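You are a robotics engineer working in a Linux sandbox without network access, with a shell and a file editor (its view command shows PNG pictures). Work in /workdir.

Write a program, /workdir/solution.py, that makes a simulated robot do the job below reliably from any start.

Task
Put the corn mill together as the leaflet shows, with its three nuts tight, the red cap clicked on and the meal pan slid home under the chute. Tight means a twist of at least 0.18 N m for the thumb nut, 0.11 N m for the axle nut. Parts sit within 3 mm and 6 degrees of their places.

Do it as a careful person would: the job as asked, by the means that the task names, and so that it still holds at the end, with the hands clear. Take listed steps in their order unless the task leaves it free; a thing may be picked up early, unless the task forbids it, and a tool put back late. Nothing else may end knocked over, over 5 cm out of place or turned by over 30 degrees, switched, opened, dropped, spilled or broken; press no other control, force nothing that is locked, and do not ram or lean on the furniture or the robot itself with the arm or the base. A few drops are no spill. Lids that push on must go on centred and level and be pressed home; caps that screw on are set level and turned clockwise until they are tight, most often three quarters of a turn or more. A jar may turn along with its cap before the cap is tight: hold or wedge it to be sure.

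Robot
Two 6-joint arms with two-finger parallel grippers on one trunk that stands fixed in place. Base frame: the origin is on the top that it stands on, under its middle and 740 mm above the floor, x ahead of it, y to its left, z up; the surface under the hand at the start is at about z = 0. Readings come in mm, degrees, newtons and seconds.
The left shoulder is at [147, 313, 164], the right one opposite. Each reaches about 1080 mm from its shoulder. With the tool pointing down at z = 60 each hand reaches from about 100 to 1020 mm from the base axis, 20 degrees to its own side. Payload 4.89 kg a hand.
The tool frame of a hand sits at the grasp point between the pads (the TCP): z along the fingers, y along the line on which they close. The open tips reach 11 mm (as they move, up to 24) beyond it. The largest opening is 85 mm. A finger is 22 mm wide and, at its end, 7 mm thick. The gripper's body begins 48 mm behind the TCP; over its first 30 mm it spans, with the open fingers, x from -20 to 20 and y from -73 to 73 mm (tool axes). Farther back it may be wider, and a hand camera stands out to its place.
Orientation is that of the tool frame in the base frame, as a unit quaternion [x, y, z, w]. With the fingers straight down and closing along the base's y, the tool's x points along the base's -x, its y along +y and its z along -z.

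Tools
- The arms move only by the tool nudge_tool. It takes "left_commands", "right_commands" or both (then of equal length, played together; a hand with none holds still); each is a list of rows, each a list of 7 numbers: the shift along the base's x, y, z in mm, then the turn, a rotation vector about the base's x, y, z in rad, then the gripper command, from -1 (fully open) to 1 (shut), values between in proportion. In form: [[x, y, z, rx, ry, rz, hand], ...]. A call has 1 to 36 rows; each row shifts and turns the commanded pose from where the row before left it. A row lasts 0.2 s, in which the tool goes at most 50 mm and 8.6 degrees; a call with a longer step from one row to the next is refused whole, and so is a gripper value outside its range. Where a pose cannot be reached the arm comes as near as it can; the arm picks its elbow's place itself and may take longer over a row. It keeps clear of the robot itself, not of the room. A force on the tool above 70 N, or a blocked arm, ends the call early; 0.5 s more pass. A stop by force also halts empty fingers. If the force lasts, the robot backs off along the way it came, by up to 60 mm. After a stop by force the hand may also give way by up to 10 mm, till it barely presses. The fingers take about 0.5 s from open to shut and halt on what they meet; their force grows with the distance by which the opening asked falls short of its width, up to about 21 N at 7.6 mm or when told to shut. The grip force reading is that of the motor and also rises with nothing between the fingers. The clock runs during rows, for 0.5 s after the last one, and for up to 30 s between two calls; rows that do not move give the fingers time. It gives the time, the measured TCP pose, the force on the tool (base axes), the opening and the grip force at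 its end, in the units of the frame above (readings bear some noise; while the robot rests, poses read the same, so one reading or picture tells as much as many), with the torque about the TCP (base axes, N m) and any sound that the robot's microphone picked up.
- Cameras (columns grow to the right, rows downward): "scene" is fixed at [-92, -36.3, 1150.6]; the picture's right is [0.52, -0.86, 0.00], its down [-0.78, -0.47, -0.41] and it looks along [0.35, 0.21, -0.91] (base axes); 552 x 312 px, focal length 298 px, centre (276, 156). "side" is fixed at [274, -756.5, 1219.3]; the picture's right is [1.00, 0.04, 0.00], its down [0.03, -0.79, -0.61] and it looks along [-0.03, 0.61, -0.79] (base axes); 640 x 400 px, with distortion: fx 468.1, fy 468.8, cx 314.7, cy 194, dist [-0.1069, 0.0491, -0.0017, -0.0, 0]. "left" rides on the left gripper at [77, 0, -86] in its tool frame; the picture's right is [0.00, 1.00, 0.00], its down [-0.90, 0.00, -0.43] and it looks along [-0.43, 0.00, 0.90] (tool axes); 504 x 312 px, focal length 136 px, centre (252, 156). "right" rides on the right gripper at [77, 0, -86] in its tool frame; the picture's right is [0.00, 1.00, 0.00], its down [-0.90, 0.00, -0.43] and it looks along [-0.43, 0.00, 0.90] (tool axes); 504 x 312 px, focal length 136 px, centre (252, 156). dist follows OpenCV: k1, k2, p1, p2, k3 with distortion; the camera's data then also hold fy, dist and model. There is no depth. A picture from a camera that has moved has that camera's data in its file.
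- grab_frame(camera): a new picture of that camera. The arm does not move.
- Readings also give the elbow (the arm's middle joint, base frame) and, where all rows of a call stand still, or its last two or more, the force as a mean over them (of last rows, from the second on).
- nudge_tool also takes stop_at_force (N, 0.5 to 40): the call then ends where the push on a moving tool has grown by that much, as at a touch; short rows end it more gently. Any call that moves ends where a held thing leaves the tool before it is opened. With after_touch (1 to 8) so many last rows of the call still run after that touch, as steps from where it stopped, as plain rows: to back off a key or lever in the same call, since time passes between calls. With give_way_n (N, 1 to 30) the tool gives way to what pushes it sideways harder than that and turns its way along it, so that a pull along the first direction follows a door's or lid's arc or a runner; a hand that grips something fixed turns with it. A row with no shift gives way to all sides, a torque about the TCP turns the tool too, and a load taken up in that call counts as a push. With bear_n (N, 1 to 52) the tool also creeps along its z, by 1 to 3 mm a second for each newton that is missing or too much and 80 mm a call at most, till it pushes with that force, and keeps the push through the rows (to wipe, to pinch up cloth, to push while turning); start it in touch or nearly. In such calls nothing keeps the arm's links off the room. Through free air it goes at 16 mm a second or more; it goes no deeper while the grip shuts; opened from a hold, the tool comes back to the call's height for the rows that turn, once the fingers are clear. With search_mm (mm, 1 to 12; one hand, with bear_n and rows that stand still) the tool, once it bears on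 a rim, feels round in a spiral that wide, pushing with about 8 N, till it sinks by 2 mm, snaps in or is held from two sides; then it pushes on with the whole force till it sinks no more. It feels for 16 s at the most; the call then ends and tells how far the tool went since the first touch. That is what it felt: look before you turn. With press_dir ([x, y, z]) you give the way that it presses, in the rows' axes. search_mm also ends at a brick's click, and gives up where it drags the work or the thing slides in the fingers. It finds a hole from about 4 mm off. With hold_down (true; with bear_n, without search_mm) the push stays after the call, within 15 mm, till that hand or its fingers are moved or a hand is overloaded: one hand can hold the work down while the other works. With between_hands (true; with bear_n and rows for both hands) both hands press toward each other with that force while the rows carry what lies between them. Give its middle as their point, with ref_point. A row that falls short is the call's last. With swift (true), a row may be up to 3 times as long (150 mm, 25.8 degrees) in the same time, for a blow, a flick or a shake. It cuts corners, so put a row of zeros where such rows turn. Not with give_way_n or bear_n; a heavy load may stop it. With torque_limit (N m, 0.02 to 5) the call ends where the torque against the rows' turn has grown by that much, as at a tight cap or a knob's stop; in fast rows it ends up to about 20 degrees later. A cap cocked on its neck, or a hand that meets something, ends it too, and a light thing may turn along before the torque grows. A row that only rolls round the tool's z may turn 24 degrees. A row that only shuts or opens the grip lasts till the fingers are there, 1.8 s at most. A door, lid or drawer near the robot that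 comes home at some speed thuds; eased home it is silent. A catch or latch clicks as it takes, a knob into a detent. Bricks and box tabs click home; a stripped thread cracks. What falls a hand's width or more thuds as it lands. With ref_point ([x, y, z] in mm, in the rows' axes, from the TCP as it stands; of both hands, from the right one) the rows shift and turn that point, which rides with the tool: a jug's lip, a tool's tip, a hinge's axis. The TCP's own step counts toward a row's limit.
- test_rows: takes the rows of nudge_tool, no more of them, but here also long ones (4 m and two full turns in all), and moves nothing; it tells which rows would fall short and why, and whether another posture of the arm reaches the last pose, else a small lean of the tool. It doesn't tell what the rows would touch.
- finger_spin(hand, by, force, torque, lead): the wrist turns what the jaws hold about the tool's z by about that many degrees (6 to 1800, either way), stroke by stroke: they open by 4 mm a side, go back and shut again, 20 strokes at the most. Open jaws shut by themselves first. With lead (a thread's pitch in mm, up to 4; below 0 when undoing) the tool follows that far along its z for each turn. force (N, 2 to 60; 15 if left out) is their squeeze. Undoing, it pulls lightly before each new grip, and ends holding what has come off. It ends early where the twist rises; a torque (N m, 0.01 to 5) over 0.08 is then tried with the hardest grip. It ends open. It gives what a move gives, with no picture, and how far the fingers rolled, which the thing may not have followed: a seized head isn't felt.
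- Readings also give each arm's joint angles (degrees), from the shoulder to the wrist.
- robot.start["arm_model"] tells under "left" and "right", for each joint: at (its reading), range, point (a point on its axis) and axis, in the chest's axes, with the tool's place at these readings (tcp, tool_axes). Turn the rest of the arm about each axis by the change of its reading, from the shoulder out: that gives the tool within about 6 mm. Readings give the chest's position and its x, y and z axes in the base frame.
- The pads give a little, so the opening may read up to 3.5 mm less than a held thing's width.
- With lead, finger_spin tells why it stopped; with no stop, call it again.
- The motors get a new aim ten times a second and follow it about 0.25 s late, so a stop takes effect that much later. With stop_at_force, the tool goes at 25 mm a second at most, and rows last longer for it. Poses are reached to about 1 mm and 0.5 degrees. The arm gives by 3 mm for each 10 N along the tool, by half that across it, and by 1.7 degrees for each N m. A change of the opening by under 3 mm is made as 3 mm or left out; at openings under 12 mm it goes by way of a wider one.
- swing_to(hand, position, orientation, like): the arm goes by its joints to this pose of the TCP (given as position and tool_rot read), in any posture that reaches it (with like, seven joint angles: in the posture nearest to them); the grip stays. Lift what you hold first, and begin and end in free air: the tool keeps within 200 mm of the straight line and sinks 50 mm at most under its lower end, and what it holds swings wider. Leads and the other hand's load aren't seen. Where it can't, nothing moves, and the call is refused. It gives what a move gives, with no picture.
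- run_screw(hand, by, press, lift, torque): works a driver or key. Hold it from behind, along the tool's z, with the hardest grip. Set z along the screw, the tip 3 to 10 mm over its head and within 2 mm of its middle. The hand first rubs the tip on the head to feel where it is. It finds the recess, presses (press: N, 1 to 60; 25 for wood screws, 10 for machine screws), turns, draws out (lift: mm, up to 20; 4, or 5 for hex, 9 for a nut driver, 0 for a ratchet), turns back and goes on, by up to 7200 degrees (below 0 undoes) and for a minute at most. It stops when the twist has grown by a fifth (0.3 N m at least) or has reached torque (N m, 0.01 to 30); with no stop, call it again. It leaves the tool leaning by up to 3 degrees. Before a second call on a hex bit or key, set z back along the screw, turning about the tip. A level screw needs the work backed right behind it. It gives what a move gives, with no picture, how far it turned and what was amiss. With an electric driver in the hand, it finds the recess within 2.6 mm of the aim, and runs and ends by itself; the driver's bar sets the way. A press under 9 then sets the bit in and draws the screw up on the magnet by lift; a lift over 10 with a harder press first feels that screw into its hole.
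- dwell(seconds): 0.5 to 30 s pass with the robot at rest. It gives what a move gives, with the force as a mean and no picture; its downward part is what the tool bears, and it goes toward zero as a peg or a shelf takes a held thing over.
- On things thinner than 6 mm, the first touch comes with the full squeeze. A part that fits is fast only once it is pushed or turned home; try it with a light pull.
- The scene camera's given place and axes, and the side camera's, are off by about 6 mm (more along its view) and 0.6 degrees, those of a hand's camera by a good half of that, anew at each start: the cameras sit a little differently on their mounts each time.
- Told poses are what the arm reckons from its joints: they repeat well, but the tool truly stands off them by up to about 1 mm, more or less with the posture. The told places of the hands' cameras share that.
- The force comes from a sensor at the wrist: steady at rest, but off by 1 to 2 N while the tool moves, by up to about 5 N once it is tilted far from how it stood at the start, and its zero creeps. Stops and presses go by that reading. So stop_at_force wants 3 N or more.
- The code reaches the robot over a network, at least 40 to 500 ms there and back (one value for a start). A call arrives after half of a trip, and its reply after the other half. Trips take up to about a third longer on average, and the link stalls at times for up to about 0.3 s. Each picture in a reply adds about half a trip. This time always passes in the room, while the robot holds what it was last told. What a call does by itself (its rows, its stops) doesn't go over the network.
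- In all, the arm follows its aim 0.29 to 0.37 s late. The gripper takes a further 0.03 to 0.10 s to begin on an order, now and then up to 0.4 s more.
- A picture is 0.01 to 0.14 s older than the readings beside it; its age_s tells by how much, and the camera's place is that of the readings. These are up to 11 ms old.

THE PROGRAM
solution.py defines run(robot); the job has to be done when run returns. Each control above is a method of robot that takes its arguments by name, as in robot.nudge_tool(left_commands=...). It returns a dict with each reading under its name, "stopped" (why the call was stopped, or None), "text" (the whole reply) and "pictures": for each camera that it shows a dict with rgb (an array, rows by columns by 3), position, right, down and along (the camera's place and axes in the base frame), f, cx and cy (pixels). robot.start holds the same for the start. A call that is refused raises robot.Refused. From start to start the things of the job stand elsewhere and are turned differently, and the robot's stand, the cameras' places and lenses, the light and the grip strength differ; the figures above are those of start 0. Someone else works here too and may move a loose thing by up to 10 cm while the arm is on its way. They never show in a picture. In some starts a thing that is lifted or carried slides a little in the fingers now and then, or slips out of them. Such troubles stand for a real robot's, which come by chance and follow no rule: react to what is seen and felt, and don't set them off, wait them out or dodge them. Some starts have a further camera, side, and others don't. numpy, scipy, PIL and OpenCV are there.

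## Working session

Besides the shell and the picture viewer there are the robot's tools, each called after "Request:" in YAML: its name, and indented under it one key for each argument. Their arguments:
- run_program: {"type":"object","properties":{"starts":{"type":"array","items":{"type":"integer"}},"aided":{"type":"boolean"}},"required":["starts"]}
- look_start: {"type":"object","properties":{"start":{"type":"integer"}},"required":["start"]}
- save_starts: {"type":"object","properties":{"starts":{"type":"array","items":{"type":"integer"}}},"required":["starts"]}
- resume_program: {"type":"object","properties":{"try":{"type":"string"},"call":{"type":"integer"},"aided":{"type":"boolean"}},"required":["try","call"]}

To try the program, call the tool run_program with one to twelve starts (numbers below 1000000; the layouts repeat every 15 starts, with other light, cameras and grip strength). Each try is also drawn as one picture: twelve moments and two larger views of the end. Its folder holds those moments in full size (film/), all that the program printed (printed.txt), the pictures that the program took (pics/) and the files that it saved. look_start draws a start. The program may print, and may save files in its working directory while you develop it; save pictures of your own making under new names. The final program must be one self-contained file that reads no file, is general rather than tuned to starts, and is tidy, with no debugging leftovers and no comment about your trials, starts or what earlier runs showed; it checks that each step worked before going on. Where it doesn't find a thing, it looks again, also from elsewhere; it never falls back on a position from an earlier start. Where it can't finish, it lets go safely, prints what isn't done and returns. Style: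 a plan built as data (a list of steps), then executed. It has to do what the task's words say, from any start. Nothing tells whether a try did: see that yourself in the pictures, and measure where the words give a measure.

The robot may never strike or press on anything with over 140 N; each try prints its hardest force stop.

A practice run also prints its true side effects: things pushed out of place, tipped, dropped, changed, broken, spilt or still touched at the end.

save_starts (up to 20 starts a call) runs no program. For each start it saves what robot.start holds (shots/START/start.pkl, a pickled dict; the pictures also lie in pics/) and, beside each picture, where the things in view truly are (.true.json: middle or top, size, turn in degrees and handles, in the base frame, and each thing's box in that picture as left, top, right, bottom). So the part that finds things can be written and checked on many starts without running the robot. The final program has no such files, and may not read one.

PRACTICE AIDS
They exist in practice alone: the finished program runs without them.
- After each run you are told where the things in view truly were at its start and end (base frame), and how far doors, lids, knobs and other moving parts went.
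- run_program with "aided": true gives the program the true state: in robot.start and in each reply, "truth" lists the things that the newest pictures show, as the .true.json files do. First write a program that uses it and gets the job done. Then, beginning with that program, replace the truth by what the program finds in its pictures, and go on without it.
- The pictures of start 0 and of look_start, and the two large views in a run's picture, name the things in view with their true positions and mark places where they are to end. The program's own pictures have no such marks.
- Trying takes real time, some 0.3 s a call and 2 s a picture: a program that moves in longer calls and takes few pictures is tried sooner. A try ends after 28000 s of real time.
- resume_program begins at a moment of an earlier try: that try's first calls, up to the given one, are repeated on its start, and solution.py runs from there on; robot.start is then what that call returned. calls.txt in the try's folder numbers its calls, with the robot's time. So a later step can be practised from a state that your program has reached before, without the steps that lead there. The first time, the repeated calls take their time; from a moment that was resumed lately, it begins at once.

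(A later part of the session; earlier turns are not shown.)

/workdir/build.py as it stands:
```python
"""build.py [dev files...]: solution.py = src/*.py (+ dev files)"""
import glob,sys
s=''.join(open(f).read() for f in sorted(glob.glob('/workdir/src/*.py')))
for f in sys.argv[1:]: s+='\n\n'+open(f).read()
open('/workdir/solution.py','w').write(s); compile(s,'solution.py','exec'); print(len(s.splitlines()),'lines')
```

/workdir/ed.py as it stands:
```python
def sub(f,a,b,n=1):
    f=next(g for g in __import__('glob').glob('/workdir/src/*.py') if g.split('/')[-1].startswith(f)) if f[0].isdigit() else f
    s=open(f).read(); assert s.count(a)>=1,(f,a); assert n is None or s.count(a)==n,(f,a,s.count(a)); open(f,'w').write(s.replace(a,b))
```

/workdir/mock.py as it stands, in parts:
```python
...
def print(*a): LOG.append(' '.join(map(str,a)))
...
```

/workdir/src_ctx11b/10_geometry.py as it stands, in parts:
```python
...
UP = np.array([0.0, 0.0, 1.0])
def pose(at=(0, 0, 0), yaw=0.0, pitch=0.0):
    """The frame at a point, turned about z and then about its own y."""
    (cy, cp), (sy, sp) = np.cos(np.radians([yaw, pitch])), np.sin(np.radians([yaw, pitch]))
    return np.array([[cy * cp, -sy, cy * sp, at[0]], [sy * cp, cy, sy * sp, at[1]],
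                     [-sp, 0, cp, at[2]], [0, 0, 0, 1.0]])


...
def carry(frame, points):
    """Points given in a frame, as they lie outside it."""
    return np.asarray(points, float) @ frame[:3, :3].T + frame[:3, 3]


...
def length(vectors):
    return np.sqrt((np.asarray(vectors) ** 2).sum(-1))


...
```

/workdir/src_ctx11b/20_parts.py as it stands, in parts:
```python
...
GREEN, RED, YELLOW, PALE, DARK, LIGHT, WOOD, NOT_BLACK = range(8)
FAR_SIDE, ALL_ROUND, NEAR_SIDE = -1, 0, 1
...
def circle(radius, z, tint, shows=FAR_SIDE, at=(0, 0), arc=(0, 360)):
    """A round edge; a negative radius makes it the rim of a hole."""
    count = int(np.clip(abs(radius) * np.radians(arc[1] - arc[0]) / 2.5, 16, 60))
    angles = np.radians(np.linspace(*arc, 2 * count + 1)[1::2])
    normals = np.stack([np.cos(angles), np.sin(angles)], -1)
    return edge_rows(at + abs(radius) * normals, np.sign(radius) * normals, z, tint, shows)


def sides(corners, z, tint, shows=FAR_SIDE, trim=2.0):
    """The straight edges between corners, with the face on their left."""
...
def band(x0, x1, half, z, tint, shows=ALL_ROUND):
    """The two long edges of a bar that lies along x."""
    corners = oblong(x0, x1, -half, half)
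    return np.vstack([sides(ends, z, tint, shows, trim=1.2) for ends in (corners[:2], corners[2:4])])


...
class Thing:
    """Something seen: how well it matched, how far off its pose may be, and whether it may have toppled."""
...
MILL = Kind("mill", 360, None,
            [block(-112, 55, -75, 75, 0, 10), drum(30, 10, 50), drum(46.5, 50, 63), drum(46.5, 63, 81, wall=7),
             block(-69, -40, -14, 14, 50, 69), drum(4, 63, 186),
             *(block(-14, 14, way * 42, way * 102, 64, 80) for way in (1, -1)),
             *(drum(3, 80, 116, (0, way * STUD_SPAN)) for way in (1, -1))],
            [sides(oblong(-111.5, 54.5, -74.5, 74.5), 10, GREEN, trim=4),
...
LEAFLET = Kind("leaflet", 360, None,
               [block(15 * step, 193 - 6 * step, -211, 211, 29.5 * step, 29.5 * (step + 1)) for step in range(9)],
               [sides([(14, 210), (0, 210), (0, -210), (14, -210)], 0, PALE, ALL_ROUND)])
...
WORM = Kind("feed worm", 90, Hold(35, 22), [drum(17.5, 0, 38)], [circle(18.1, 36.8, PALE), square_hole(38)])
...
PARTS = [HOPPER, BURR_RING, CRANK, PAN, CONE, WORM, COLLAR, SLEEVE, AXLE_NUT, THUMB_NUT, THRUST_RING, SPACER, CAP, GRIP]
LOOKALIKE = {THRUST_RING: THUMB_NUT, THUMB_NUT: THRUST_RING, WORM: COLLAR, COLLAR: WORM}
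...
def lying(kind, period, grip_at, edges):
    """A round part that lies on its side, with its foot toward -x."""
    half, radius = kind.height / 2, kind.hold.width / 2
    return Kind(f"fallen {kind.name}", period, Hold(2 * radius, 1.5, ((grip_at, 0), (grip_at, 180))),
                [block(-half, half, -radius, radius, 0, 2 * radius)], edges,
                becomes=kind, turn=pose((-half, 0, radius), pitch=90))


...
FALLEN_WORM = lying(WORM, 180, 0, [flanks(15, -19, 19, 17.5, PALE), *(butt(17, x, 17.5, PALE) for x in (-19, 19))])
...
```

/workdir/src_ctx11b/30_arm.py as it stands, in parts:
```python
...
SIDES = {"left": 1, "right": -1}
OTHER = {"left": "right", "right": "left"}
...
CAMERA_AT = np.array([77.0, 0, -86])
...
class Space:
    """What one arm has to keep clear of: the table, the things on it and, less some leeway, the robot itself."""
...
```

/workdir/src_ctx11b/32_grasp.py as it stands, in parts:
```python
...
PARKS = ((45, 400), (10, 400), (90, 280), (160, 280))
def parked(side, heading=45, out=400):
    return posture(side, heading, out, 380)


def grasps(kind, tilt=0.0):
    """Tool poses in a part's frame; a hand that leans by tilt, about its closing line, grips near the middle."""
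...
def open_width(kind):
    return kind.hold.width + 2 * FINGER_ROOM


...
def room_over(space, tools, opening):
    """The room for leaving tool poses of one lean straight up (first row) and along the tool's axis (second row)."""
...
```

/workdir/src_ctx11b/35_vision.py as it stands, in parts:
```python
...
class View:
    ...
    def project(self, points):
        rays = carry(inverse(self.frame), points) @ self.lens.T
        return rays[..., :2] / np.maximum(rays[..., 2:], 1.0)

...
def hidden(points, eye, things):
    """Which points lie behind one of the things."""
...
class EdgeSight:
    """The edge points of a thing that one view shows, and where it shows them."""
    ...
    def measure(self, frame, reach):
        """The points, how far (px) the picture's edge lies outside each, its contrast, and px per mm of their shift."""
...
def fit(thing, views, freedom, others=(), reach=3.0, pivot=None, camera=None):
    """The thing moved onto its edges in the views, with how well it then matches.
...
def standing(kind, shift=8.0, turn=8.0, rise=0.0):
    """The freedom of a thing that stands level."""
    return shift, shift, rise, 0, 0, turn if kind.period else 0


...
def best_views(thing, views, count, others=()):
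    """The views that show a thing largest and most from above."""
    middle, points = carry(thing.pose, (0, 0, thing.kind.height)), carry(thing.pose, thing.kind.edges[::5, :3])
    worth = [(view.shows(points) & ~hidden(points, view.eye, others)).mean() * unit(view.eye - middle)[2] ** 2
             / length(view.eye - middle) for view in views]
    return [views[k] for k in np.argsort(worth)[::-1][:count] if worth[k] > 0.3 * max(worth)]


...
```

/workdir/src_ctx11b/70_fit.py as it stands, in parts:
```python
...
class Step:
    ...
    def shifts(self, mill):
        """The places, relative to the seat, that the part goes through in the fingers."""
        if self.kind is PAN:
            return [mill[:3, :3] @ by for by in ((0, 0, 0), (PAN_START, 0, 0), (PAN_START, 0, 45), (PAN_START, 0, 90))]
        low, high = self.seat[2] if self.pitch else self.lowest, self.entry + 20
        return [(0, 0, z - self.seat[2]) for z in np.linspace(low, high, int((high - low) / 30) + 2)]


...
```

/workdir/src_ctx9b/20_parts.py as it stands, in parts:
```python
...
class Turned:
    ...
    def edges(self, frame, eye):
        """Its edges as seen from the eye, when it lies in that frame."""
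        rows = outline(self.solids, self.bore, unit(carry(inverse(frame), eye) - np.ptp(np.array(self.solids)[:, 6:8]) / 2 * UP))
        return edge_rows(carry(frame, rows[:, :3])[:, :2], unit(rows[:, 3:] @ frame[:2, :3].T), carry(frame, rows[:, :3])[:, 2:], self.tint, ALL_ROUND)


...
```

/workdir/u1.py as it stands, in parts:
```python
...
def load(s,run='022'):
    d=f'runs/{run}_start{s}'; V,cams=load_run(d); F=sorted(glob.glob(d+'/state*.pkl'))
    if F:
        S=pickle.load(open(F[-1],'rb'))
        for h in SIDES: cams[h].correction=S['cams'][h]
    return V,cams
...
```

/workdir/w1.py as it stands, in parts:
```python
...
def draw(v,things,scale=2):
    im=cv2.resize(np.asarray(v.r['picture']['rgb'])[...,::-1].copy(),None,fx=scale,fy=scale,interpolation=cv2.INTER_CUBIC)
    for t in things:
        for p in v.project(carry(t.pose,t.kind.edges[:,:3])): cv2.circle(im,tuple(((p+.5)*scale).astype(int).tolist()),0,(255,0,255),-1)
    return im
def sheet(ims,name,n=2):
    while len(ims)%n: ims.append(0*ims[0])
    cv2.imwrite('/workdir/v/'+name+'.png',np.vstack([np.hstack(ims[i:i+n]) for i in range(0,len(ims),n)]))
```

```bash
cd /workdir && cat src/70* src/80*
```

```text
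# ---------------------------------------------------------------- fitting a part to the mill

AXLE_TOP, AXLE_SHOULDER, STUD_TOP, PIN_TOP = 186.0, 173.0, 116.0, 210.5
SEAT_PLAY, SLIDE_PLAY = 2.5, 5.0
PAN_START, RAIL_TOP = -35.0, 16.0
ROLL_A_ROW, ROLL_MARGIN = 23.5, 12.0
TWIST_A_DEGREE, TWIST_TO_SPARE, LEAST_TWIST_TO_SPARE = 0.013, 0.11, 0.035
CAP_PUSHES = (20, 28, 36)


@dataclass
class Step:
    """One part's fitting.

    seat and yaw place the part in the mill's frame. Its foot meets its axle, stud or pin at the height
    entry, and the hand takes it down to the height lowest: from there it falls, or a nut's thread begins.
    """
    kind: Kind
    skill: callable
    seat: tuple
    entry: float = 0.0
    lowest: float = 0.0
    yaw: float = 0.0
    pitch: float = 0.0
    twist: float = 0.0

    def __post_init__(self):
        self.lowest = max(self.lowest, self.seat[2])

    def seat_pose(self, mill):
        return mill @ pose(self.seat, self.yaw)

    def shifts(self, mill):
        """The places, relative to the seat, that the part goes through in the fingers."""
        if self.kind is PAN:
            return [mill[:3, :3] @ by for by in ((0, 0, 0), (PAN_START, 0, 0), (PAN_START, 0, 45), (PAN_START, 0, 90))]
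        low, high = self.seat[2] if self.pitch else self.lowest, self.entry + 20
        return [(0, 0, z - self.seat[2]) for z in np.linspace(low, high, int((high - low) / 30) + 2)]


def at_height(frame, z):
    return raised(frame, z - frame[2, 3])


def bring_over(cell, side, step, start):
    """Carries the held part to a pose over its seat, the way round that leaves the hand most room; returns the seat."""
    arm, mill = cell.arms[side], cell.mill_for[side]
    seats = alike(step.kind, step.seat_pose(mill))
    tools = tool_for(arm, seats)
    room = room_along(cell.space(side), tools, step.shifts(mill), open_width(step.kind))
    cost = effort(arm.joints, joints_for(side, shifted(tools, start)))
    for best in np.argsort(np.nan_to_num(cost / 50 - np.minimum(room, 10), nan=np.inf))[:8]:
        path = cell.path(side, shifted(tools[best], start)) if room[best] > -4 else None
        if path is not None:
            cell.travel(side, path)
            return seats[best]
    raise Setback(f"the hand has no way to the seat of the {step.kind.name}")


def approach(cell, side, step):
    """Brings the held part over its seat and measures it there; returns the seat."""
    seat = bring_over(cell, side, step, (0, 0, step.entry + 20 - step.seat[2]))
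    view = measure_load(cell, side)
    return shifted(seat, pin_offset(cell, side, view)) if step.entry == PIN_TOP else seat


def pin_offset(cell, side, view):
    """How far the crank's pin stands from where it would with the crank pointing straight ahead."""
    arm, crank = cell.arms[side], cell.part(CRANK)
    straight = at_height(cell.mill_for[side], crank.pose[2, 3])
    others = cell.others(crank) + ([Thing(arm.load.kind, held_pose(arm))] if arm.load else [])
    crank.pose, seen = straight @ pose(yaw=yaw_of(crank.pose) - yaw_of(straight)), crank
    for reach in (8, 3):
        seen = fit(seen, [view], (0.4, 0.4, 0.5, 0, 0, 6), others, reach=reach)
    if seen.match > 0.15:
        crank.pose = seen.pose
    return (carry(crank.pose, (PIN_SPAN, 0, 0)) - carry(straight, (PIN_SPAN, 0, 0))) * [1, 1, 0]


def sink(arm, z, edges):
    """Lowers the held part till its foot is at z or it meets something, most gently round the heights of the edges."""
    foot = (arm.aim @ arm.load.pose)[2, 3]
    offset, poses = arm.aim[2, 3] - foot, []
    while foot > z:
        foot = max(foot - (1.6 if any(-2 < foot - edge < 7 for edge in edges) else 4.5), z)
        poses.append(at_height(arm.aim, foot + offset))
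    stopped = poses and arm.follow(poses, stop_at_force=TOUCH)
    if not holds(arm):
        raise Setback(f"the {arm.load.kind.name} left the fingers")
    return bool(stopped)


def feel_down(arm, step):
    """Lowers the held part, feeling round wherever it catches; says whether it got down."""
    for _ in range(3):
        sink(arm, step.lowest - 1.5, (step.entry, AXLE_SHOULDER, step.lowest))
        caught_at = foot_of(arm)
        if caught_at < step.lowest + SEAT_PLAY:
            return True
        arm.stay(3, bear_n=8, search_mm=4)
        if foot_of(arm) > caught_at - 3.5:
            break
        arm.move(raised(arm.aim, 3))
    return foot_of(arm) < step.lowest + SLIDE_PLAY


def thread_on(arm, step, seat):
    """Takes the held part down over its axle, stud or pin, trying other turns of it if it goes on the square sleeve."""
    on_square = step.kind in (CONE, WORM, COLLAR, CRANK)
    for turn in (0, 6, -6, 13, -13, 21, -21) if on_square else (0, 0):
        arm.align(tool_for(arm, at_height(seat @ pose(yaw=turn), step.entry + 4)))
        if feel_down(arm, step):
            if turn:
                arm.move(tool_for(arm, arm.aim @ arm.load.pose @ pose(yaw=-turn)))
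            return
        if arm.move(raised(arm.aim, step.entry + 7 - foot_of(arm)), 12, stop_at_force=TUG):
            break
    raise Setback(f"the {step.kind.name} does not go on")


def slip_on(cell, side, step):
    """Slips a part over the axle, a stud or the pin, down to its seat."""
    arm, seat = cell.arms[side], approach(cell, side, step)
    thread_on(arm, step, seat)
    if not sink(arm, step.lowest - SLIDE_PLAY - 2, [step.lowest]):
        raise Setback(f"nothing bears the {step.kind.name} at its seat")
    let_go(cell, side)
    return seat


def drop_on(cell, side, step):
    """Takes a part down the axle as far as the hand can follow, and lets it slide the rest of the way."""
    arm, seat = cell.arms[side], approach(cell, side, step)
    thread_on(arm, step, seat)
    released = at_height(seat, foot_of(arm))
    let_go(cell, side)
    view = cell.look(side)
    down, up = (fit(Thing(step.kind, at), [view], standing(step.kind, 1, 3, 2), cell.fixed) for at in (seat, released))
    if up.match > max(down.match, FOUND):
        raise Stuck(f"the {step.kind.name} hangs above its seat")
    return seat


def slide_in(cell, side, step):
    """Stands the pan between its rails and slides it to the stop."""
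    arm, (ahead, across) = cell.arms[side], cell.mill_for[side][:3, :2].T
    seat = bring_over(cell, side, step, PAN_START * ahead + 90 * UP)
    measure_load(cell, side)
    start = shifted(seat, PAN_START * ahead)
    arm.move(tool_for(arm, raised(start, 80)))
    for aside in (0, -1.3, 1.3, -2.6, 2.6):
        over = tool_for(arm, shifted(start, aside * across + 12 * UP))
        come_down(arm, raised(over, 70), over, 5)
        sink(arm, step.lowest - 1.5, [step.lowest, RAIL_TOP])
        if foot_of(arm) < step.lowest + 4.2:
            break
    else:
        raise Setback("the pan does not stand between its rails")
    arm.move(raised(arm.pose, 0.7))
    entry, goal = arm.aim, shifted(arm.aim, (5 - PAN_START) * ahead)
    near = shifted(goal, -12 * ahead)
    at_stop = arm.follow([*line(entry, near, 4), *line(near, goal, 1.5)], stop_at_force=TOUCH + 1)
    if not (at_stop and holds(arm)) or gap(held_pose(arm), seat) > 4:
        arm.move(entry, 10)
        raise Setback("the pan does not slide home")
    let_go(cell, side)
    return seat


def rolls(start, angle, pitch, step=ROLL_A_ROW):
    """Poses that turn the hand clockwise, seen from above, and follow a thread down."""
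    count = max(int(np.ceil(abs(angle) / step)), 1)
    return [raised(start, -pitch * turn / 360) @ pose(yaw=turn) for turn in np.linspace(0, angle, count + 1)[1:]]


def take_new_hold(arm, at):
    """Opens the fingers round the nut, winds the wrist back and grips again; returns the twist read with no load."""
    arm.open_to(arm.load.kind.hold.width + 8)
    slack, arm.aim = arm.twist, arm.pose
    centred = pose(at, yaw_of(arm.aim), 180)
    arm.follow([centred, *rolls(centred, min(ROLL_MARGIN - arm.roll_room[1], 0), 0)])
    arm.open_to(0)
    if not holds(arm):
        raise Setback(f"the {arm.load.kind.name} is not between the fingers")
    return slack


def tighten(arm, step, slack):
    """Turns on by small steps till the nut bears its twist with some to spare; returns the most that it bore."""
    most, goal = 0.0, step.twist + TWIST_TO_SPARE
    while most < goal and arm.roll_room[0] > ROLL_MARGIN + 20:
        turn = np.clip((goal - arm.twist + slack) / TWIST_A_DEGREE, 5, 20)
        if arm.follow(rolls(arm.aim, turn, step.pitch, 10)):
            break
        most = max(most, arm.twist - slack)
    return most


def screw_on(cell, side, step):
    """Sets a nut on its thread, runs it down and tightens it."""
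    arm, seat = cell.arms[side], approach(cell, side, step)
    thread_on(arm, step, seat)
    top = np.array([*(seat[:2, 3] + held_pose(arm)[:2, 3]) / 2, arm.pose[2, 3]])
    arm.load.pose = shifted(arm.load.pose, arm.load.pose[:3, 3] * [-1, -1, 0])
    needed = (step.lowest - step.seat[2]) / step.pitch * 360
    turned, resisted = 0.0, False
    while turned < 2 * needed:
        slack = take_new_hold(arm, top - UP * step.pitch * min(turned, needed) / 360)
        room = arm.roll_room[0]
        if resisted:
            resisted, most = False, tighten(arm, step, slack)
        else:
            resisted, most = bool(arm.follow(rolls(arm.aim, room - ROLL_MARGIN, step.pitch), torque_limit=0.07)), 0.0
        turned += max(room - arm.roll_room[0], 10)
        if most > step.twist + LEAST_TWIST_TO_SPARE:
            if turned < 0.6 * needed:
                raise Setback(f"the {step.kind.name} binds before it is down")
            let_go(cell, side)
            return seat
    raise Setback(f"the {step.kind.name} does not get tight")


def push_till_click(arm, pushes):
    for push in pushes:
        if not arm.heard_click:
            arm.stay(5, bear_n=push)


def centre_crank(cell, side, seat):
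    """Points the crank straight ahead by shutting the fingers on its grip; returns the hand's pose over the cap."""
    arm, mill = cell.arms[side], cell.mill_for[side]
    arm.open_to(GRIP.hold.width + 36)
    overs = np.array([mill @ pose((PIN_SPAN, 0, seat + CAP.height + 8 + tip_reach(0)), yaw, 180) for yaw in (0, 180)])
    room = room_along(cell.space(side), raised(overs, -32), rises(50), arm.opening)
    over = overs[np.argmin(np.where(room > 0, effort(arm.joints, joints_for(side, overs)), np.inf))]
    cell.go(side, raised(over, 10))
    if come_down(arm, arm.aim, raised(over, -32), 36):
        raise Setback("the fingers met something over the crank's grip")
    arm.open_to(0)
    arm.stay(2)
    arm.open_to(GRIP.hold.width + 10)
    arm.move(over)
    cell.part(CRANK).pose = at_height(mill, cell.part(CRANK).pose[2, 3])
    return over


def click_on(cell, side, step):
    """Sets the cap on the pin and pushes till it clicks, first with the cap in the fingers, then with their tips."""
    arm, seat = cell.arms[side], approach(cell, side, step)
    arm.heard_click = False
    thread_on(arm, step, seat)
    push_till_click(arm, CAP_PUSHES[:2])
    let_go(cell, side)
    over = centre_crank(cell, side, step.seat[2])
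    if not arm.heard_click:
        arm.open_to(0)
        arm.align(over)
        arm.move(raised(over, -16), 1.5, stop_at_force=TOUCH)
        push_till_click(arm, CAP_PUSHES)
        withdraw(cell, side)
        centre_crank(cell, side, step.seat[2])
    if not arm.heard_click:
        raise Stuck("the cap does not click on")
    return step.seat_pose(cell.mill_for[side])


# ---------------------------------------------------------------- the job

STUDS = (STUD_SPAN, -STUD_SPAN)
PLAN = [
    Step(PAN, slide_in, (-73, 0, 10)),
    Step(THRUST_RING, drop_on, (0, 0, 63), AXLE_TOP, lowest=121),
    Step(SLEEVE, slip_on, (0, 0, 71), AXLE_TOP),
    Step(CONE, drop_on, (0, 0, 74), AXLE_TOP, lowest=124),
    Step(WORM, slip_on, (0, 0, 98), AXLE_TOP),
    Step(BURR_RING, slip_on, (0, 0, 80), AXLE_TOP, yaw=90),
    Step(HOPPER, slip_on, (0, 0, 92), AXLE_TOP, yaw=90),
    *(Step(SPACER, slip_on, (0, y, 97), STUD_TOP) for y in STUDS),
    *(Step(THUMB_NUT, screw_on, (0, y, 105), STUD_TOP, lowest=111, pitch=1.0, twist=0.18) for y in STUDS),
    Step(COLLAR, slip_on, (0, 0, 136), AXLE_TOP),
    Step(CRANK, slip_on, (0, 0, 152), AXLE_TOP),
    Step(AXLE_NUT, screw_on, (0, 0, 173), AXLE_TOP, lowest=180, pitch=1.25, twist=0.11),
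    Step(GRIP, slip_on, (PIN_SPAN, 0, 161), PIN_TOP),
    Step(CAP, click_on, (PIN_SPAN, 0, 202), PIN_TOP, lowest=205),
]
ATTEMPTS, MOVES = 10, 8


def fetch(cell, step):
    """Takes the step's part in a grasp in which it can be fitted; returns the side of the arm that holds it."""
    seats, shifts = alike(step.kind, step.seat_pose(cell.mill.pose)), step.shifts(cell.mill.pose)

    def plans_for(thing, things):
        if thing.kind.becomes:
            return upright_carries(cell, thing, things, RIGHTING_TILTS[0])
        return carries(thing, things, cell.joints, seats, shifts, all_round=step.pitch > 0)

    for _ in range(MOVES):
        parts = cell.find(step.kind)
        plans = [plan for part in parts if part.kind is step.kind for plan in plans_for(part, cell.things)]
        plan = cell.choose(plans, shifts[-1])
        if plan:
            pick(cell, plan)
            return plan.side
        if not (any(stand_up(cell, part) for part in parts if part.kind.becomes)
                or any(stage(cell, part, lambda moved: plans_for(moved, cell.others(part))) for part in parts)
                or any(stage(cell, thing) for thing in hindrances(cell, parts[0]))):
            break
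    raise Stuck(f"the {step.kind.name} cannot be reached")


def carry_out(cell, step):
    """Does one step, beginning it anew after each setback; returns the side of the arm that did it."""
    cell.attempted.clear()
    for attempt in range(ATTEMPTS):
        try:
            if attempt:
                clear_hands(cell)
            while cell.lost:
                cell.search(*cell.lost.pop())
            side = fetch(cell, step)
            cell.fitted.append(Thing(step.kind, step.skill(cell, side, step), doubt=0))
            return side
        except Setback as setback:
            print(f"{step.kind.name}: {setback}")
    raise Stuck(f"the {step.kind.name} could not be fitted")


def stand_back(cell):
    """Leaves both hands empty and away from the mill."""
    try:
        clear_hands(cell)
        for side in SIDES:
            cell.make_way(side)
    except (Stuck, Setback) as reason:
        print(f"The hands could not be parked: {reason}")


def run(robot):
    cell, todo = Cell(robot), list(PLAN)
    try:
        cell.prepare()
        while todo:
            carry_out(cell, todo[0])
            todo.pop(0)
    except (Stuck, Setback) as reason:
        print(f"Not done: {', '.join(step.kind.name for step in todo)} ({reason})")
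    if cell.mill:
        stand_back(cell)
```

```bash
cd /workdir && python - <<'E'
from ed import sub
sub('32','''def carries(thing, things, joints, goals, shifts, tilt=0.0, all_round=False):
    """The ways to take a part to one of the goals, which it nears by the shifts.

    With all_round, the hand needs room at every goal that its wrist can turn to.
    """
    kind, choices, found = thing.kind, grasps(thing.kind, tilt), []
    for side, (heading, out) in itertools.product(SIDES, PARKS):
        park = parked(OTHER[side], heading, out)
        space = Space(side, [other for other in things if other is not thing], park)
        at_part = room_over(space, thing.pose @ choices, open_width(kind)).max(0)
        usable, at_part = choices[at_part > 0], at_part[at_part > 0]
''','''def out_of_sight(thing, grasp, others):
    """The share of a part that other things hide from the hand's camera, at a grasp and over it."""
    points, eye = carry(thing.pose, thing.kind.edges[::4, :3]), carry(thing.pose @ grasp, CAMERA_AT)
    return np.mean([hidden(points, eye + rise * UP, others) for rise in (0, 130)])


def carries(thing, things, joints, goals, shifts, tilt=0.0, all_round=False):
    """The ways to take a part to one of the goals, which it nears by the shifts.

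    With all_round, the hand needs room at every goal that its wrist can turn to.
    """
    kind, choices, found = thing.kind, grasps(thing.kind, tilt), []
    others = [other for other in things if other is not thing]
    unseen = np.array([out_of_sight(thing, grasp, others) for grasp in choices])
    for side, (heading, out) in itertools.product(SIDES, PARKS):
        park = parked(OTHER[side], heading, out)
        space = Space(side, others, park)
        room = room_over(space, thing.pose @ choices, open_width(kind)).max(0)
        usable, at_part = choices[room > 0], (np.minimum(room, 10) - 8 * unseen)[room > 0]
''')
sub('32','worth = np.minimum(at_part, 10) + np.minimum(at_goal, 10) / 2','worth = at_part + np.minimum(at_goal, 10) / 2')
sub('60','''    """Swaps a part's name with its lookalike's if close views show that they were mixed up."""
    rival = fit(replace(thing, kind=LOOKALIKE[thing.kind]), views, standing(thing.kind, rise=0.5), cell.others(thing))
    twins = [other for other in cell.loose if other.kind is rival.kind]
    if twins and rival.match > seen.match:
''','''    """Swaps a part's name with its lookalike's if close, clear views show that they were mixed up."""
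    others = cell.others(thing)
    rival = fit(replace(thing, kind=LOOKALIKE[thing.kind]), views, standing(thing.kind, rise=0.5), others)
    twins = [other for other in cell.loose if other.kind is rival.kind]
    clear = hidden(carry(seen.pose, seen.kind.edges[:, :3]), views[-1].eye, others).mean() < 0.1
    if twins and clear and rival.match > seen.match + 0.05:
''')
E
cat w37.py; cat w38.py; cat tl.py; cat dev/x7.py dev/x7a.py
```

```text
exec(open('tl.py').read())
d='037_start161'; cams,mill,V=tidy_cams(d,(310,-20)); leaf=find_leaflet(V,mill); table=Map(V,4.0,[mill]).table_top(); print(show([leaf]),table)
fixed=[mill,leaf]+[Thing(s.kind,s.seat_pose(mill.pose),doubt=0) for s in PLAN[:4]]
S=tidy_views(d,200,400,cams); print([(v.k,v.side[0],v.eye.round().tolist()) for v in S])
pickle.dump((S,[(t.kind.name,t.pose,t.doubt) for t in fixed],table),open('/tmp/s161.pkl','wb'))
exec(open('tl.py').read())
K=dict({k.name:k for k in PARTS+[MILL,LEAFLET]})
S,F,table=pickle.load(open('/tmp/s161.pkl','rb')); fixed=[Thing(K[n],p,doubt=q) for n,p,q in F]
unf=[k for k in PARTS for _ in range(k.count-sum(t.kind is k for t in fixed))]
for a,b in ((217,238),(217,267),(271,319)):
    t0=time.time(); V=[v for v in S if a<=v.k<=b]; L=spot_parts(V,unf,fixed,table,True); print(a,b,len(L),len(unf),show(L),time.time()-t0)
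V=[v for v in S if 217<=v.k<=267]
for yaw in (-139,-49):
    t=Thing(FALLEN_WORM,pose((477,-260,0),yaw)); B=best_views(t,V,4,fixed); print(yaw,[v.k for v in B],show([fit(t,B,standing(t.kind),fixed,reach=2)]),[round(fit(t,[v],standing(t.kind),fixed,reach=2).match,2) for v in B])
print(show(Map(V,2.0,fixed,table).candidates(FALLEN_WORM,7)))
t=Thing(FALLEN_WORM,pose((477,-260,0),-49)); sheet([draw(v,[t],2) for v in B],'w38')
"""views of a tidy run"""
exec(open('/workdir/w1.py').read()); import json,time
MOUNT=pose(CAMERA_AT); MOUNT[:3,:3]=Rotation.from_matrix(np.array([[0,1,0],[-.9,0,-.43],[-.43,0,.9]]).T).as_matrix()
def tidy_views(d,a,b,cams,width=85):
    V=[]
    for f in sorted(glob.glob(f'/workdir/runs/{d}/pics/*.png')):
        k,h=f.split('/')[-1][:-4].split('_'); k=int(k)
        if h in SIDES and a<=k<=b:
            p=json.load(open(f[:-3]+'json')); p['rgb']=cv2.imread(f)[...,::-1]
            C=pose(p['position']); C[:3,:3]=Rotation.from_matrix(np.array([p['right'],p['down'],p['along']]).T).as_matrix()
            J=joints_for(h,C@inverse(MOUNT))[0]
            if not np.isfinite(J).all(): continue
            v=View(p,cams[h],*robot_balls(h,J,parked(OTHER[h]),width)); v.side=h; v.k=k; v.r={'picture':p}; V.append(v)
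    return V
def tidy_cams(d,mill_at):
    cams={h:Camera() for h in SIDES}; V=tidy_views(d,1,70,cams); mill=Thing(MILL,pose((*mill_at,0)))
    for h in SIDES:
        W=[v for v in V if v.side==h]; W=[v for v in W if v.eye[2]<400][:8]
        for views,reach in ((W[:6],5),(W,2)): m=fit(mill,views,standing(MILL,rise=.7),reach=reach,camera=cams[h])
        print(h,m.pose[:3,3],m.match)
    return cams,replace(m,doubt=0),V
def find_leaflet(V,mill):
    L=Map(V,4.0,[mill]).candidates(LEAFLET,1)[0]; return replace(fit(L,best_views(L,V,5),standing(LEAFLET),reach=4),doubt=3)
def show(T): return [(t.kind.name,t.pose[:2,3].round().tolist(),round(yaw_of(t.pose)),round(float(t.match),2)) for t in T]
class Enough(Exception): pass
def dropping(cell,side,step):
    arm=cell.arms[side]; kind=step.kind; G['drops']=G.get('drops',0)+1
    if G['drops']>DROPS:
        put_back(cell,side); raise Enough
    seats,shifts=alike(kind,step.seat_pose(cell.mill.pose)),step.shifts(cell.mill.pose)
    paths=[p for p in (cell.path(side,shifted(tool_for(arm,s),shifts[-1])) for s in seats[::max(len(seats)//4,1)]) if p is not None]
    path=list(min(paths,key=len)); k=min(int(G['rng'].choice(ROWS)),len(path)//2)
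    while k and gap(path[k],cell.mill.pose)<170: k-=1
    rows=arm.commands(arm.aim,path[:k+4]); hand=1-2*(kind.hold.width+4)/85
    for r in rows[k:]: r[6]=hand
    arm.call('nudge_tool',**{side+'_commands':rows}); arm.aim=arm.pose; arm.stay()
    say('DROP',kind.name,'row',k,'at',(path[k]@arm.load.pose)[:3,3].round())
    raise Setback('dropped')
def _se1(r,s,cell,side,kind,places):
    T=[(t['centre'],t['yaw'],t['tilt']) for t in G['R'].truth if t['name']==kind.part.name]
    say('SEARCH',[(t.kind.name,t.pose[:2,3].round(),round(yaw_of(t.pose)),round(t.match,2)) for t in cell.loose if t.kind.part is kind.part],'true',T)
_search=Cell.search
def search(self,*a):
    G['R'].tag='search '+a[1].part.name; _search(self,*a); _se1(0,0,self,*a)
Cell.search=search
def _sd1(r,s,cell,side,goal): say('  set down',cell.loose[-1].kind.name,goal[:2,3].round(),'lean %.0f'%(180-lean_of(cell.arms[side].pose)))
wrapf('set_down',None,_sd1)
def run(robot):
    G['R']=R=Rec(robot); cell=Cell(R); G['rng']=np.random.default_rng(int(abs(robot.start['left_position'][0]*1000+robot.start['right_position'][1]*10)))
    try:
        cell.prepare()
        for kind in ORDER:
            step=replace(next(s for s in PLAN if s.kind is kind),skill=dropping); G['drops']=0
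            try: carry_out(cell,step)
            except Enough: say('OK',kind.name)
            except Stuck as e: say('STUCK',e); clear_hands(cell)
    except Exception: say('CRASH',traceback.format_exc())
    say('END')
DROPS=3; ROWS=[1,2,3,4]; ORDER=[CAP,THUMB_NUT,GRIP,SLEEVE]
```

```bash
cd /workdir && python build.py && cat w1.py | head -60; python w38.py; ls runs | tail -30; grep -l "worm" runs/*/log.txt 2>/dev/null | xargs grep -l "fallen feed worm" 
```

```text
2062 lines
import glob,pickle,sys
exec(''.join(open(f).read() for f in sorted(glob.glob('/workdir/src/*.py'))))
np.set_printoptions(suppress=True,precision=2,linewidth=160)
def wrap(angle, period=360.0): return (angle + period / 2) % period - period / 2
Arm.force=property(lambda s:np.array(s.readings[f"{s.side}_contact_force"], float))
def loadv(d,cams=None,a=0,b=None):
    cams=cams or {h:Camera() for h in SIDES}; V=[]
    for f in sorted(glob.glob(d+'/v*.pkl'))[a:b]:
        r=pickle.load(open(f,'rb')); h=r['side']; rd=r['rd']; J=lambda h:np.array(rd[h+'_joint angles'],float)[[0,1,3,4,5,6]]
        v=View(r['picture'],cams[h],*robot_balls(h,J(h),J(OTHER[h]),rd[h+'_gripper_width'])); v.r=r; v.side=h; v.tag=r['tag']; V.append(v)
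    return V
def draw(v,things,scale=2):
    im=cv2.resize(np.asarray(v.r['picture']['rgb'])[...,::-1].copy(),None,fx=scale,fy=scale,interpolation=cv2.INTER_CUBIC)
    for t in things:
        for p in v.project(carry(t.pose,t.kind.edges[:,:3])): cv2.circle(im,tuple(((p+.5)*scale).astype(int).tolist()),0,(255,0,255),-1)
    return im
def sheet(ims,name,n=2):
    while len(ims)%n: ims.append(0*ims[0])
    cv2.imwrite('/workdir/v/'+name+'.png',np.vstack([np.hstack(ims[i:i+n]) for i in range(0,len(ims),n)]))
217 238 11 12 [('mill crank', [506.0, 335.0], 84, 0.8), ('burr ring', [322.0, 271.0], 97, 0.75), ('thumb nut', [453.0, 18.0], 0, 0.82), ('spacing collar', [204.0, 200.0], 88, 0.8), ('corn hopper', [447.0, -381.0], 128, 0.69), ('stud spacer', [184.0, 42.0], 0, 0.74), ('stud spacer', [156.0, -125.0], 0, 0.72), ('crank grip', [78.0, -83.0], 0, 0.66), ('fallen grip cap', [253.0, -169.0], -1, 0.66), ('thumb nut', [288.0, -470.0], 0, 0.61), ('axle nut', [388.0, -222.0], 0, 0.56)] 23.191932678222656
217 267 12 12 [('burr ring', [322.0, 271.0], 97, 0.83), ('mill crank', [506.0, 335.0], 84, 0.79), ('stud spacer', [156.0, -125.0], 0, 0.83), ('corn hopper', [447.0, -381.0], 128, 0.72), ('crank grip', [78.0, -83.0], 0, 0.78), ('thumb nut', [452.0, 18.0], 0, 0.76), ('spacing collar', [204.0, 201.0], 81, 0.75), ('stud spacer', [184.0, 42.0], 0, 0.68), ('thumb nut', [288.0, -470.0], 0, 0.62), ('fallen grip cap', [252.0, -168.0], 87, 0.62), ('axle nut', [388.0, -224.0], 0, 0.53), ('fallen feed worm', [478.0, -260.0], 126, 0.31)] 27.87619662284851
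271 319 12 12 [('burr ring', [322.0, 271.0], 97, 0.81), ('mill crank', [505.0, 335.0], 84, 0.74), ('corn hopper', [447.0, -381.0], 128, 0.73), ('stud spacer', [156.0, -124.0], 0, 0.82), ('spacing collar', [204.0, 201.0], 85, 0.75), ('thumb nut', [452.0, 18.0], 0, 0.75), ('crank grip', [78.0, -83.0], 0, 0.74), ('fallen grip cap', [252.0, -168.0], 87, 0.66), ('stud spacer', [184.0, 42.0], 0, 0.66), ('thumb nut', [288.0, -470.0], 0, 0.65), ('axle nut', [388.0, -223.0], 0, 0.53), ('fallen feed worm', [478.0, -260.0], 123, 0.33)] 27.615017652511597
-139 [261, 229, 236, 233] [('fallen feed worm', [477.0, -260.0], -141, 0.16)] [np.float64(0.21), np.float64(0.23), np.float64(0.25), np.float64(0.14)]
-49 [261, 229, 236, 233] [('fallen feed worm', [477.0, -260.0], -49, 0.31)] [np.float64(0.34), np.float64(0.36), np.float64(0.42), np.float64(0.25)]
[('fallen feed worm', [478.0, -260.0], 124, 0.48), ('fallen feed worm', [312.0, 352.0], 93, 0.39), ('fallen feed worm', [206.0, 200.0], 0, 0.38), ('fallen feed worm', [332.0, 194.0], 93, 0.37), ('fallen feed worm', [316.0, 316.0], 93, 0.27), ('fallen feed worm', [328.0, 228.0], 93, 0.27), ('fallen feed worm', [356.0, 270.0], 93, 0.26)]
034_start78
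034_start79
035_start142
035_start143
035_start144
035_start145
035_start146
035_start147
035_start148
035_start149
035_start150
035_start151
035_start152
035_start153
036_start144
036_start147
037_start154
037_start155
037_start156
037_start157
037_start158
037_start159
037_start160
037_start161
037_start162
037_start163
037_start164
037_start165
038_start148
038_start157
```

```bash
cd /workdir && cat > w39.py <<'E'
exec(open('tl.py').read())
K=dict({k.name:k for k in PARTS+[MILL,LEAFLET]})
S,F,table=pickle.load(open('/tmp/s161.pkl','rb')); fixed=[Thing(K[n],p,doubt=q) for n,p,q in F]
t=Thing(FALLEN_WORM,pose((477,-260,0),-49)); B=best_views(t,S,12,fixed)
ims=[]
for v in B:
    c=v.project(np.array([477,-260,17.])); s=8
    im=draw(v,[],s); x,y=((c+.5)*s).astype(int); im=cv2.copyMakeBorder(im,160,160,160,160,0)
    for p in v.project(carry(t.pose,EdgeSight(v,t,fixed).edges[:,:3])): cv2.circle(im,tuple(((p+.5)*s+160).astype(int).tolist()),1,(255,0,255),-1)
    ims.append(im[y:y+320,x:x+320].copy()); cv2.putText(ims[-1],'%d %d'%(v.k,length(v.eye-[477,-260,17])),(5,15),0,.5,(0,0,255))
sheet(ims,'w39',4)
E
python w39.py
```

```text
(no output)
```

View /workdir/v/w39.png

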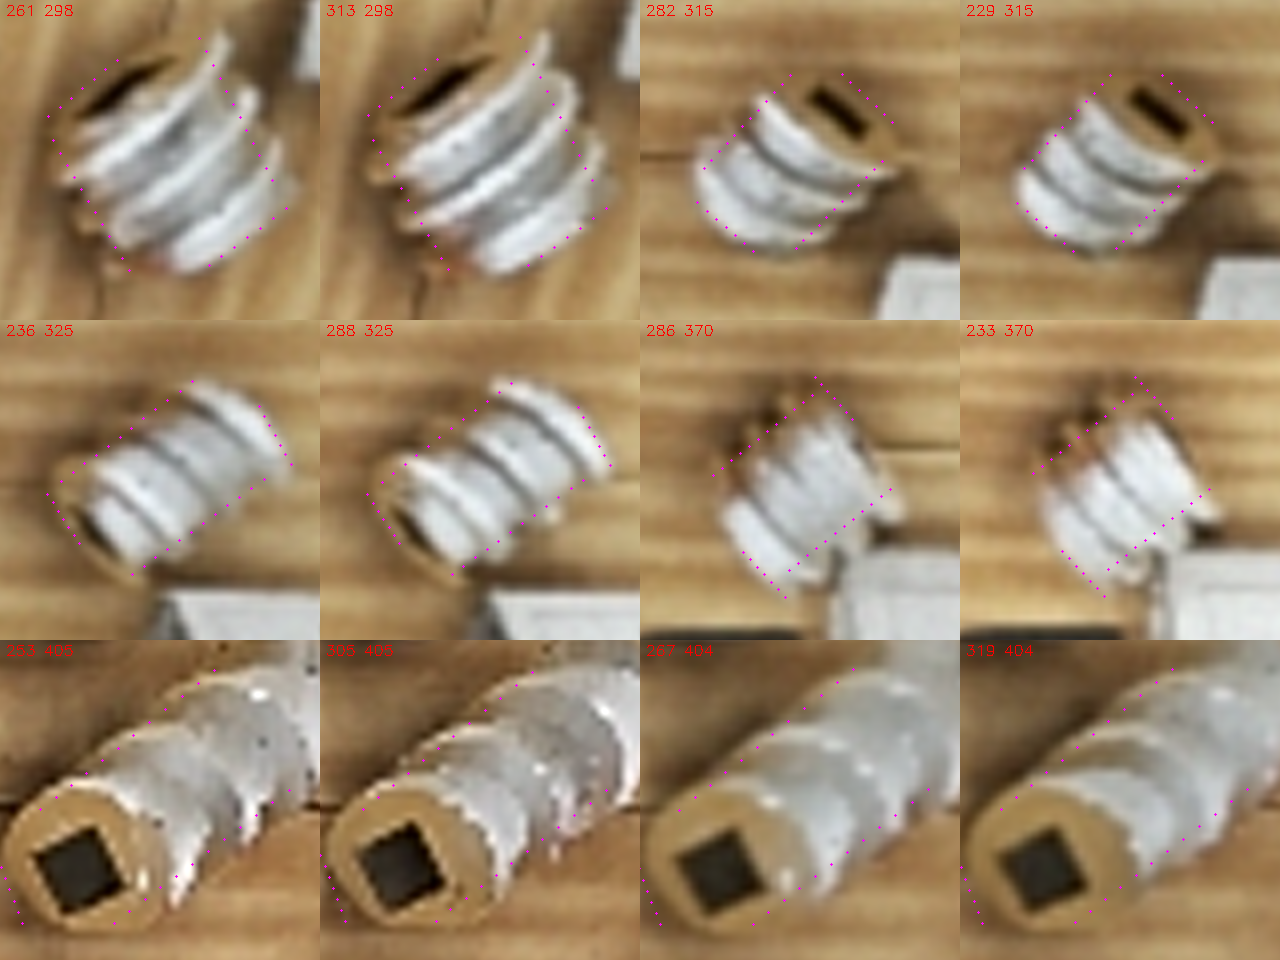

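```bash
cd /workdir && grep -n "feed worm" runs/037_start161/*.txt | head; cat > w40.py <<'E'
exec(open('tl.py').read())
K=dict({k.name:k for k in PARTS+[MILL,LEAFLET]})
S,F,table=pickle.load(open('/tmp/s161.pkl','rb')); fixed=[Thing(K[n],p,doubt=q) for n,p,q in F]
t=Thing(FALLEN_WORM,pose((477,-260,0),-49)); B=best_views(t,S,8,fixed)
def score(edges):
    k=lying(WORM,180,0,[edges]); r=[]
    for v in B:
        s=EdgeSight(v,Thing(k,t.pose),fixed)
        if len(s.edges):
            p,o,c,g=s.measure(t.pose,1.25); r.append((c*np.exp(-(o/.7)**2)).mean())
    return np.mean(r) if r else 0,len(r)
for shows in (FAR_SIDE,NEAR_SIDE,ALL_ROUND):
    R=sorted([(round(score(band(-17,17,y,z,PALE,shows))[0],2),y,z) for y in np.arange(10,19,1) for z in range(12,34,2)],reverse=True)[:6]; print('flank',shows,R)
    R=sorted([(round(score(np.vstack([sides(w*np.array([(x,-8),(x,8)]),z,PALE,shows,trim=0) for w in (1,-1)]))[0],2),x,z) for x in np.arange(15,23,1) for z in range(20,40,2)],reverse=True)[:6]; print('butt',shows,R)
E
python w40.py
```

```text
runs/037_start161/printed.txt:2:feed worm: the left arm did not arrive: stopped in row 19 (left hand): the held thing left the tool; the commanded pose is now the measured one
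runs/037_start161/printed.txt:3:Not done: feed worm, burr ring, corn hopper, stud spacer, stud spacer, thumb nut, thumb nut, spacing collar, mill crank, axle nut, crank grip, grip cap (the feed worm cannot be reached)
flank -1 [(np.float64(0.37), np.int64(14), 30), (np.float64(0.36), np.int64(15), 28), (np.float64(0.36), np.int64(13), 32), (np.float64(0.34), np.int64(18), 24), (np.float64(0.34), np.int64(16), 26), (np.float64(0.34), np.int64(12), 32)]
butt -1 [(np.float64(0.81), np.int64(20), 32), (np.float64(0.8), np.int64(19), 34), (np.float64(0.77), np.int64(21), 30), (np.float64(0.76), np.int64(18), 36), (np.float64(0.72), np.int64(22), 28), (np.float64(0.71), np.int64(17), 38)]
flank 1 [(np.float64(0.48), np.int64(17), 28), (np.float64(0.46), np.int64(18), 30), (np.float64(0.46), np.int64(16), 26), (np.float64(0.44), np.int64(18), 28), (np.float64(0.43), np.int64(13), 20), (np.float64(0.42), np.int64(17), 26)]
butt 1 [(np.float64(0.57), np.int64(19), 28), (np.float64(0.55), np.int64(18), 24), (np.float64(0.53), np.int64(19), 26), (np.float64(0.53), np.int64(18), 22), (np.float64(0.52), np.int64(17), 20), (np.float64(0.51), np.int64(20), 30)]
flank 0 [(np.float64(0.37), np.int64(16), 26), (np.float64(0.36), np.int64(17), 26), (np.float64(0.33), np.int64(17), 24), (np.float64(0.32), np.int64(18), 24), (np.float64(0.32), np.int64(16), 28), (np.float64(0.32), np.int64(15), 26)]
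butt 0 [(np.float64(0.64), np.int64(20), 32), (np.float64(0.55), np.int64(19), 34), (np.float64(0.54), np.int64(20), 30), (np.float64(0.54), np.int64(18), 36), (np.float64(0.53), np.int64(21), 30), (np.float64(0.52), np.int64(20), 34)]
```

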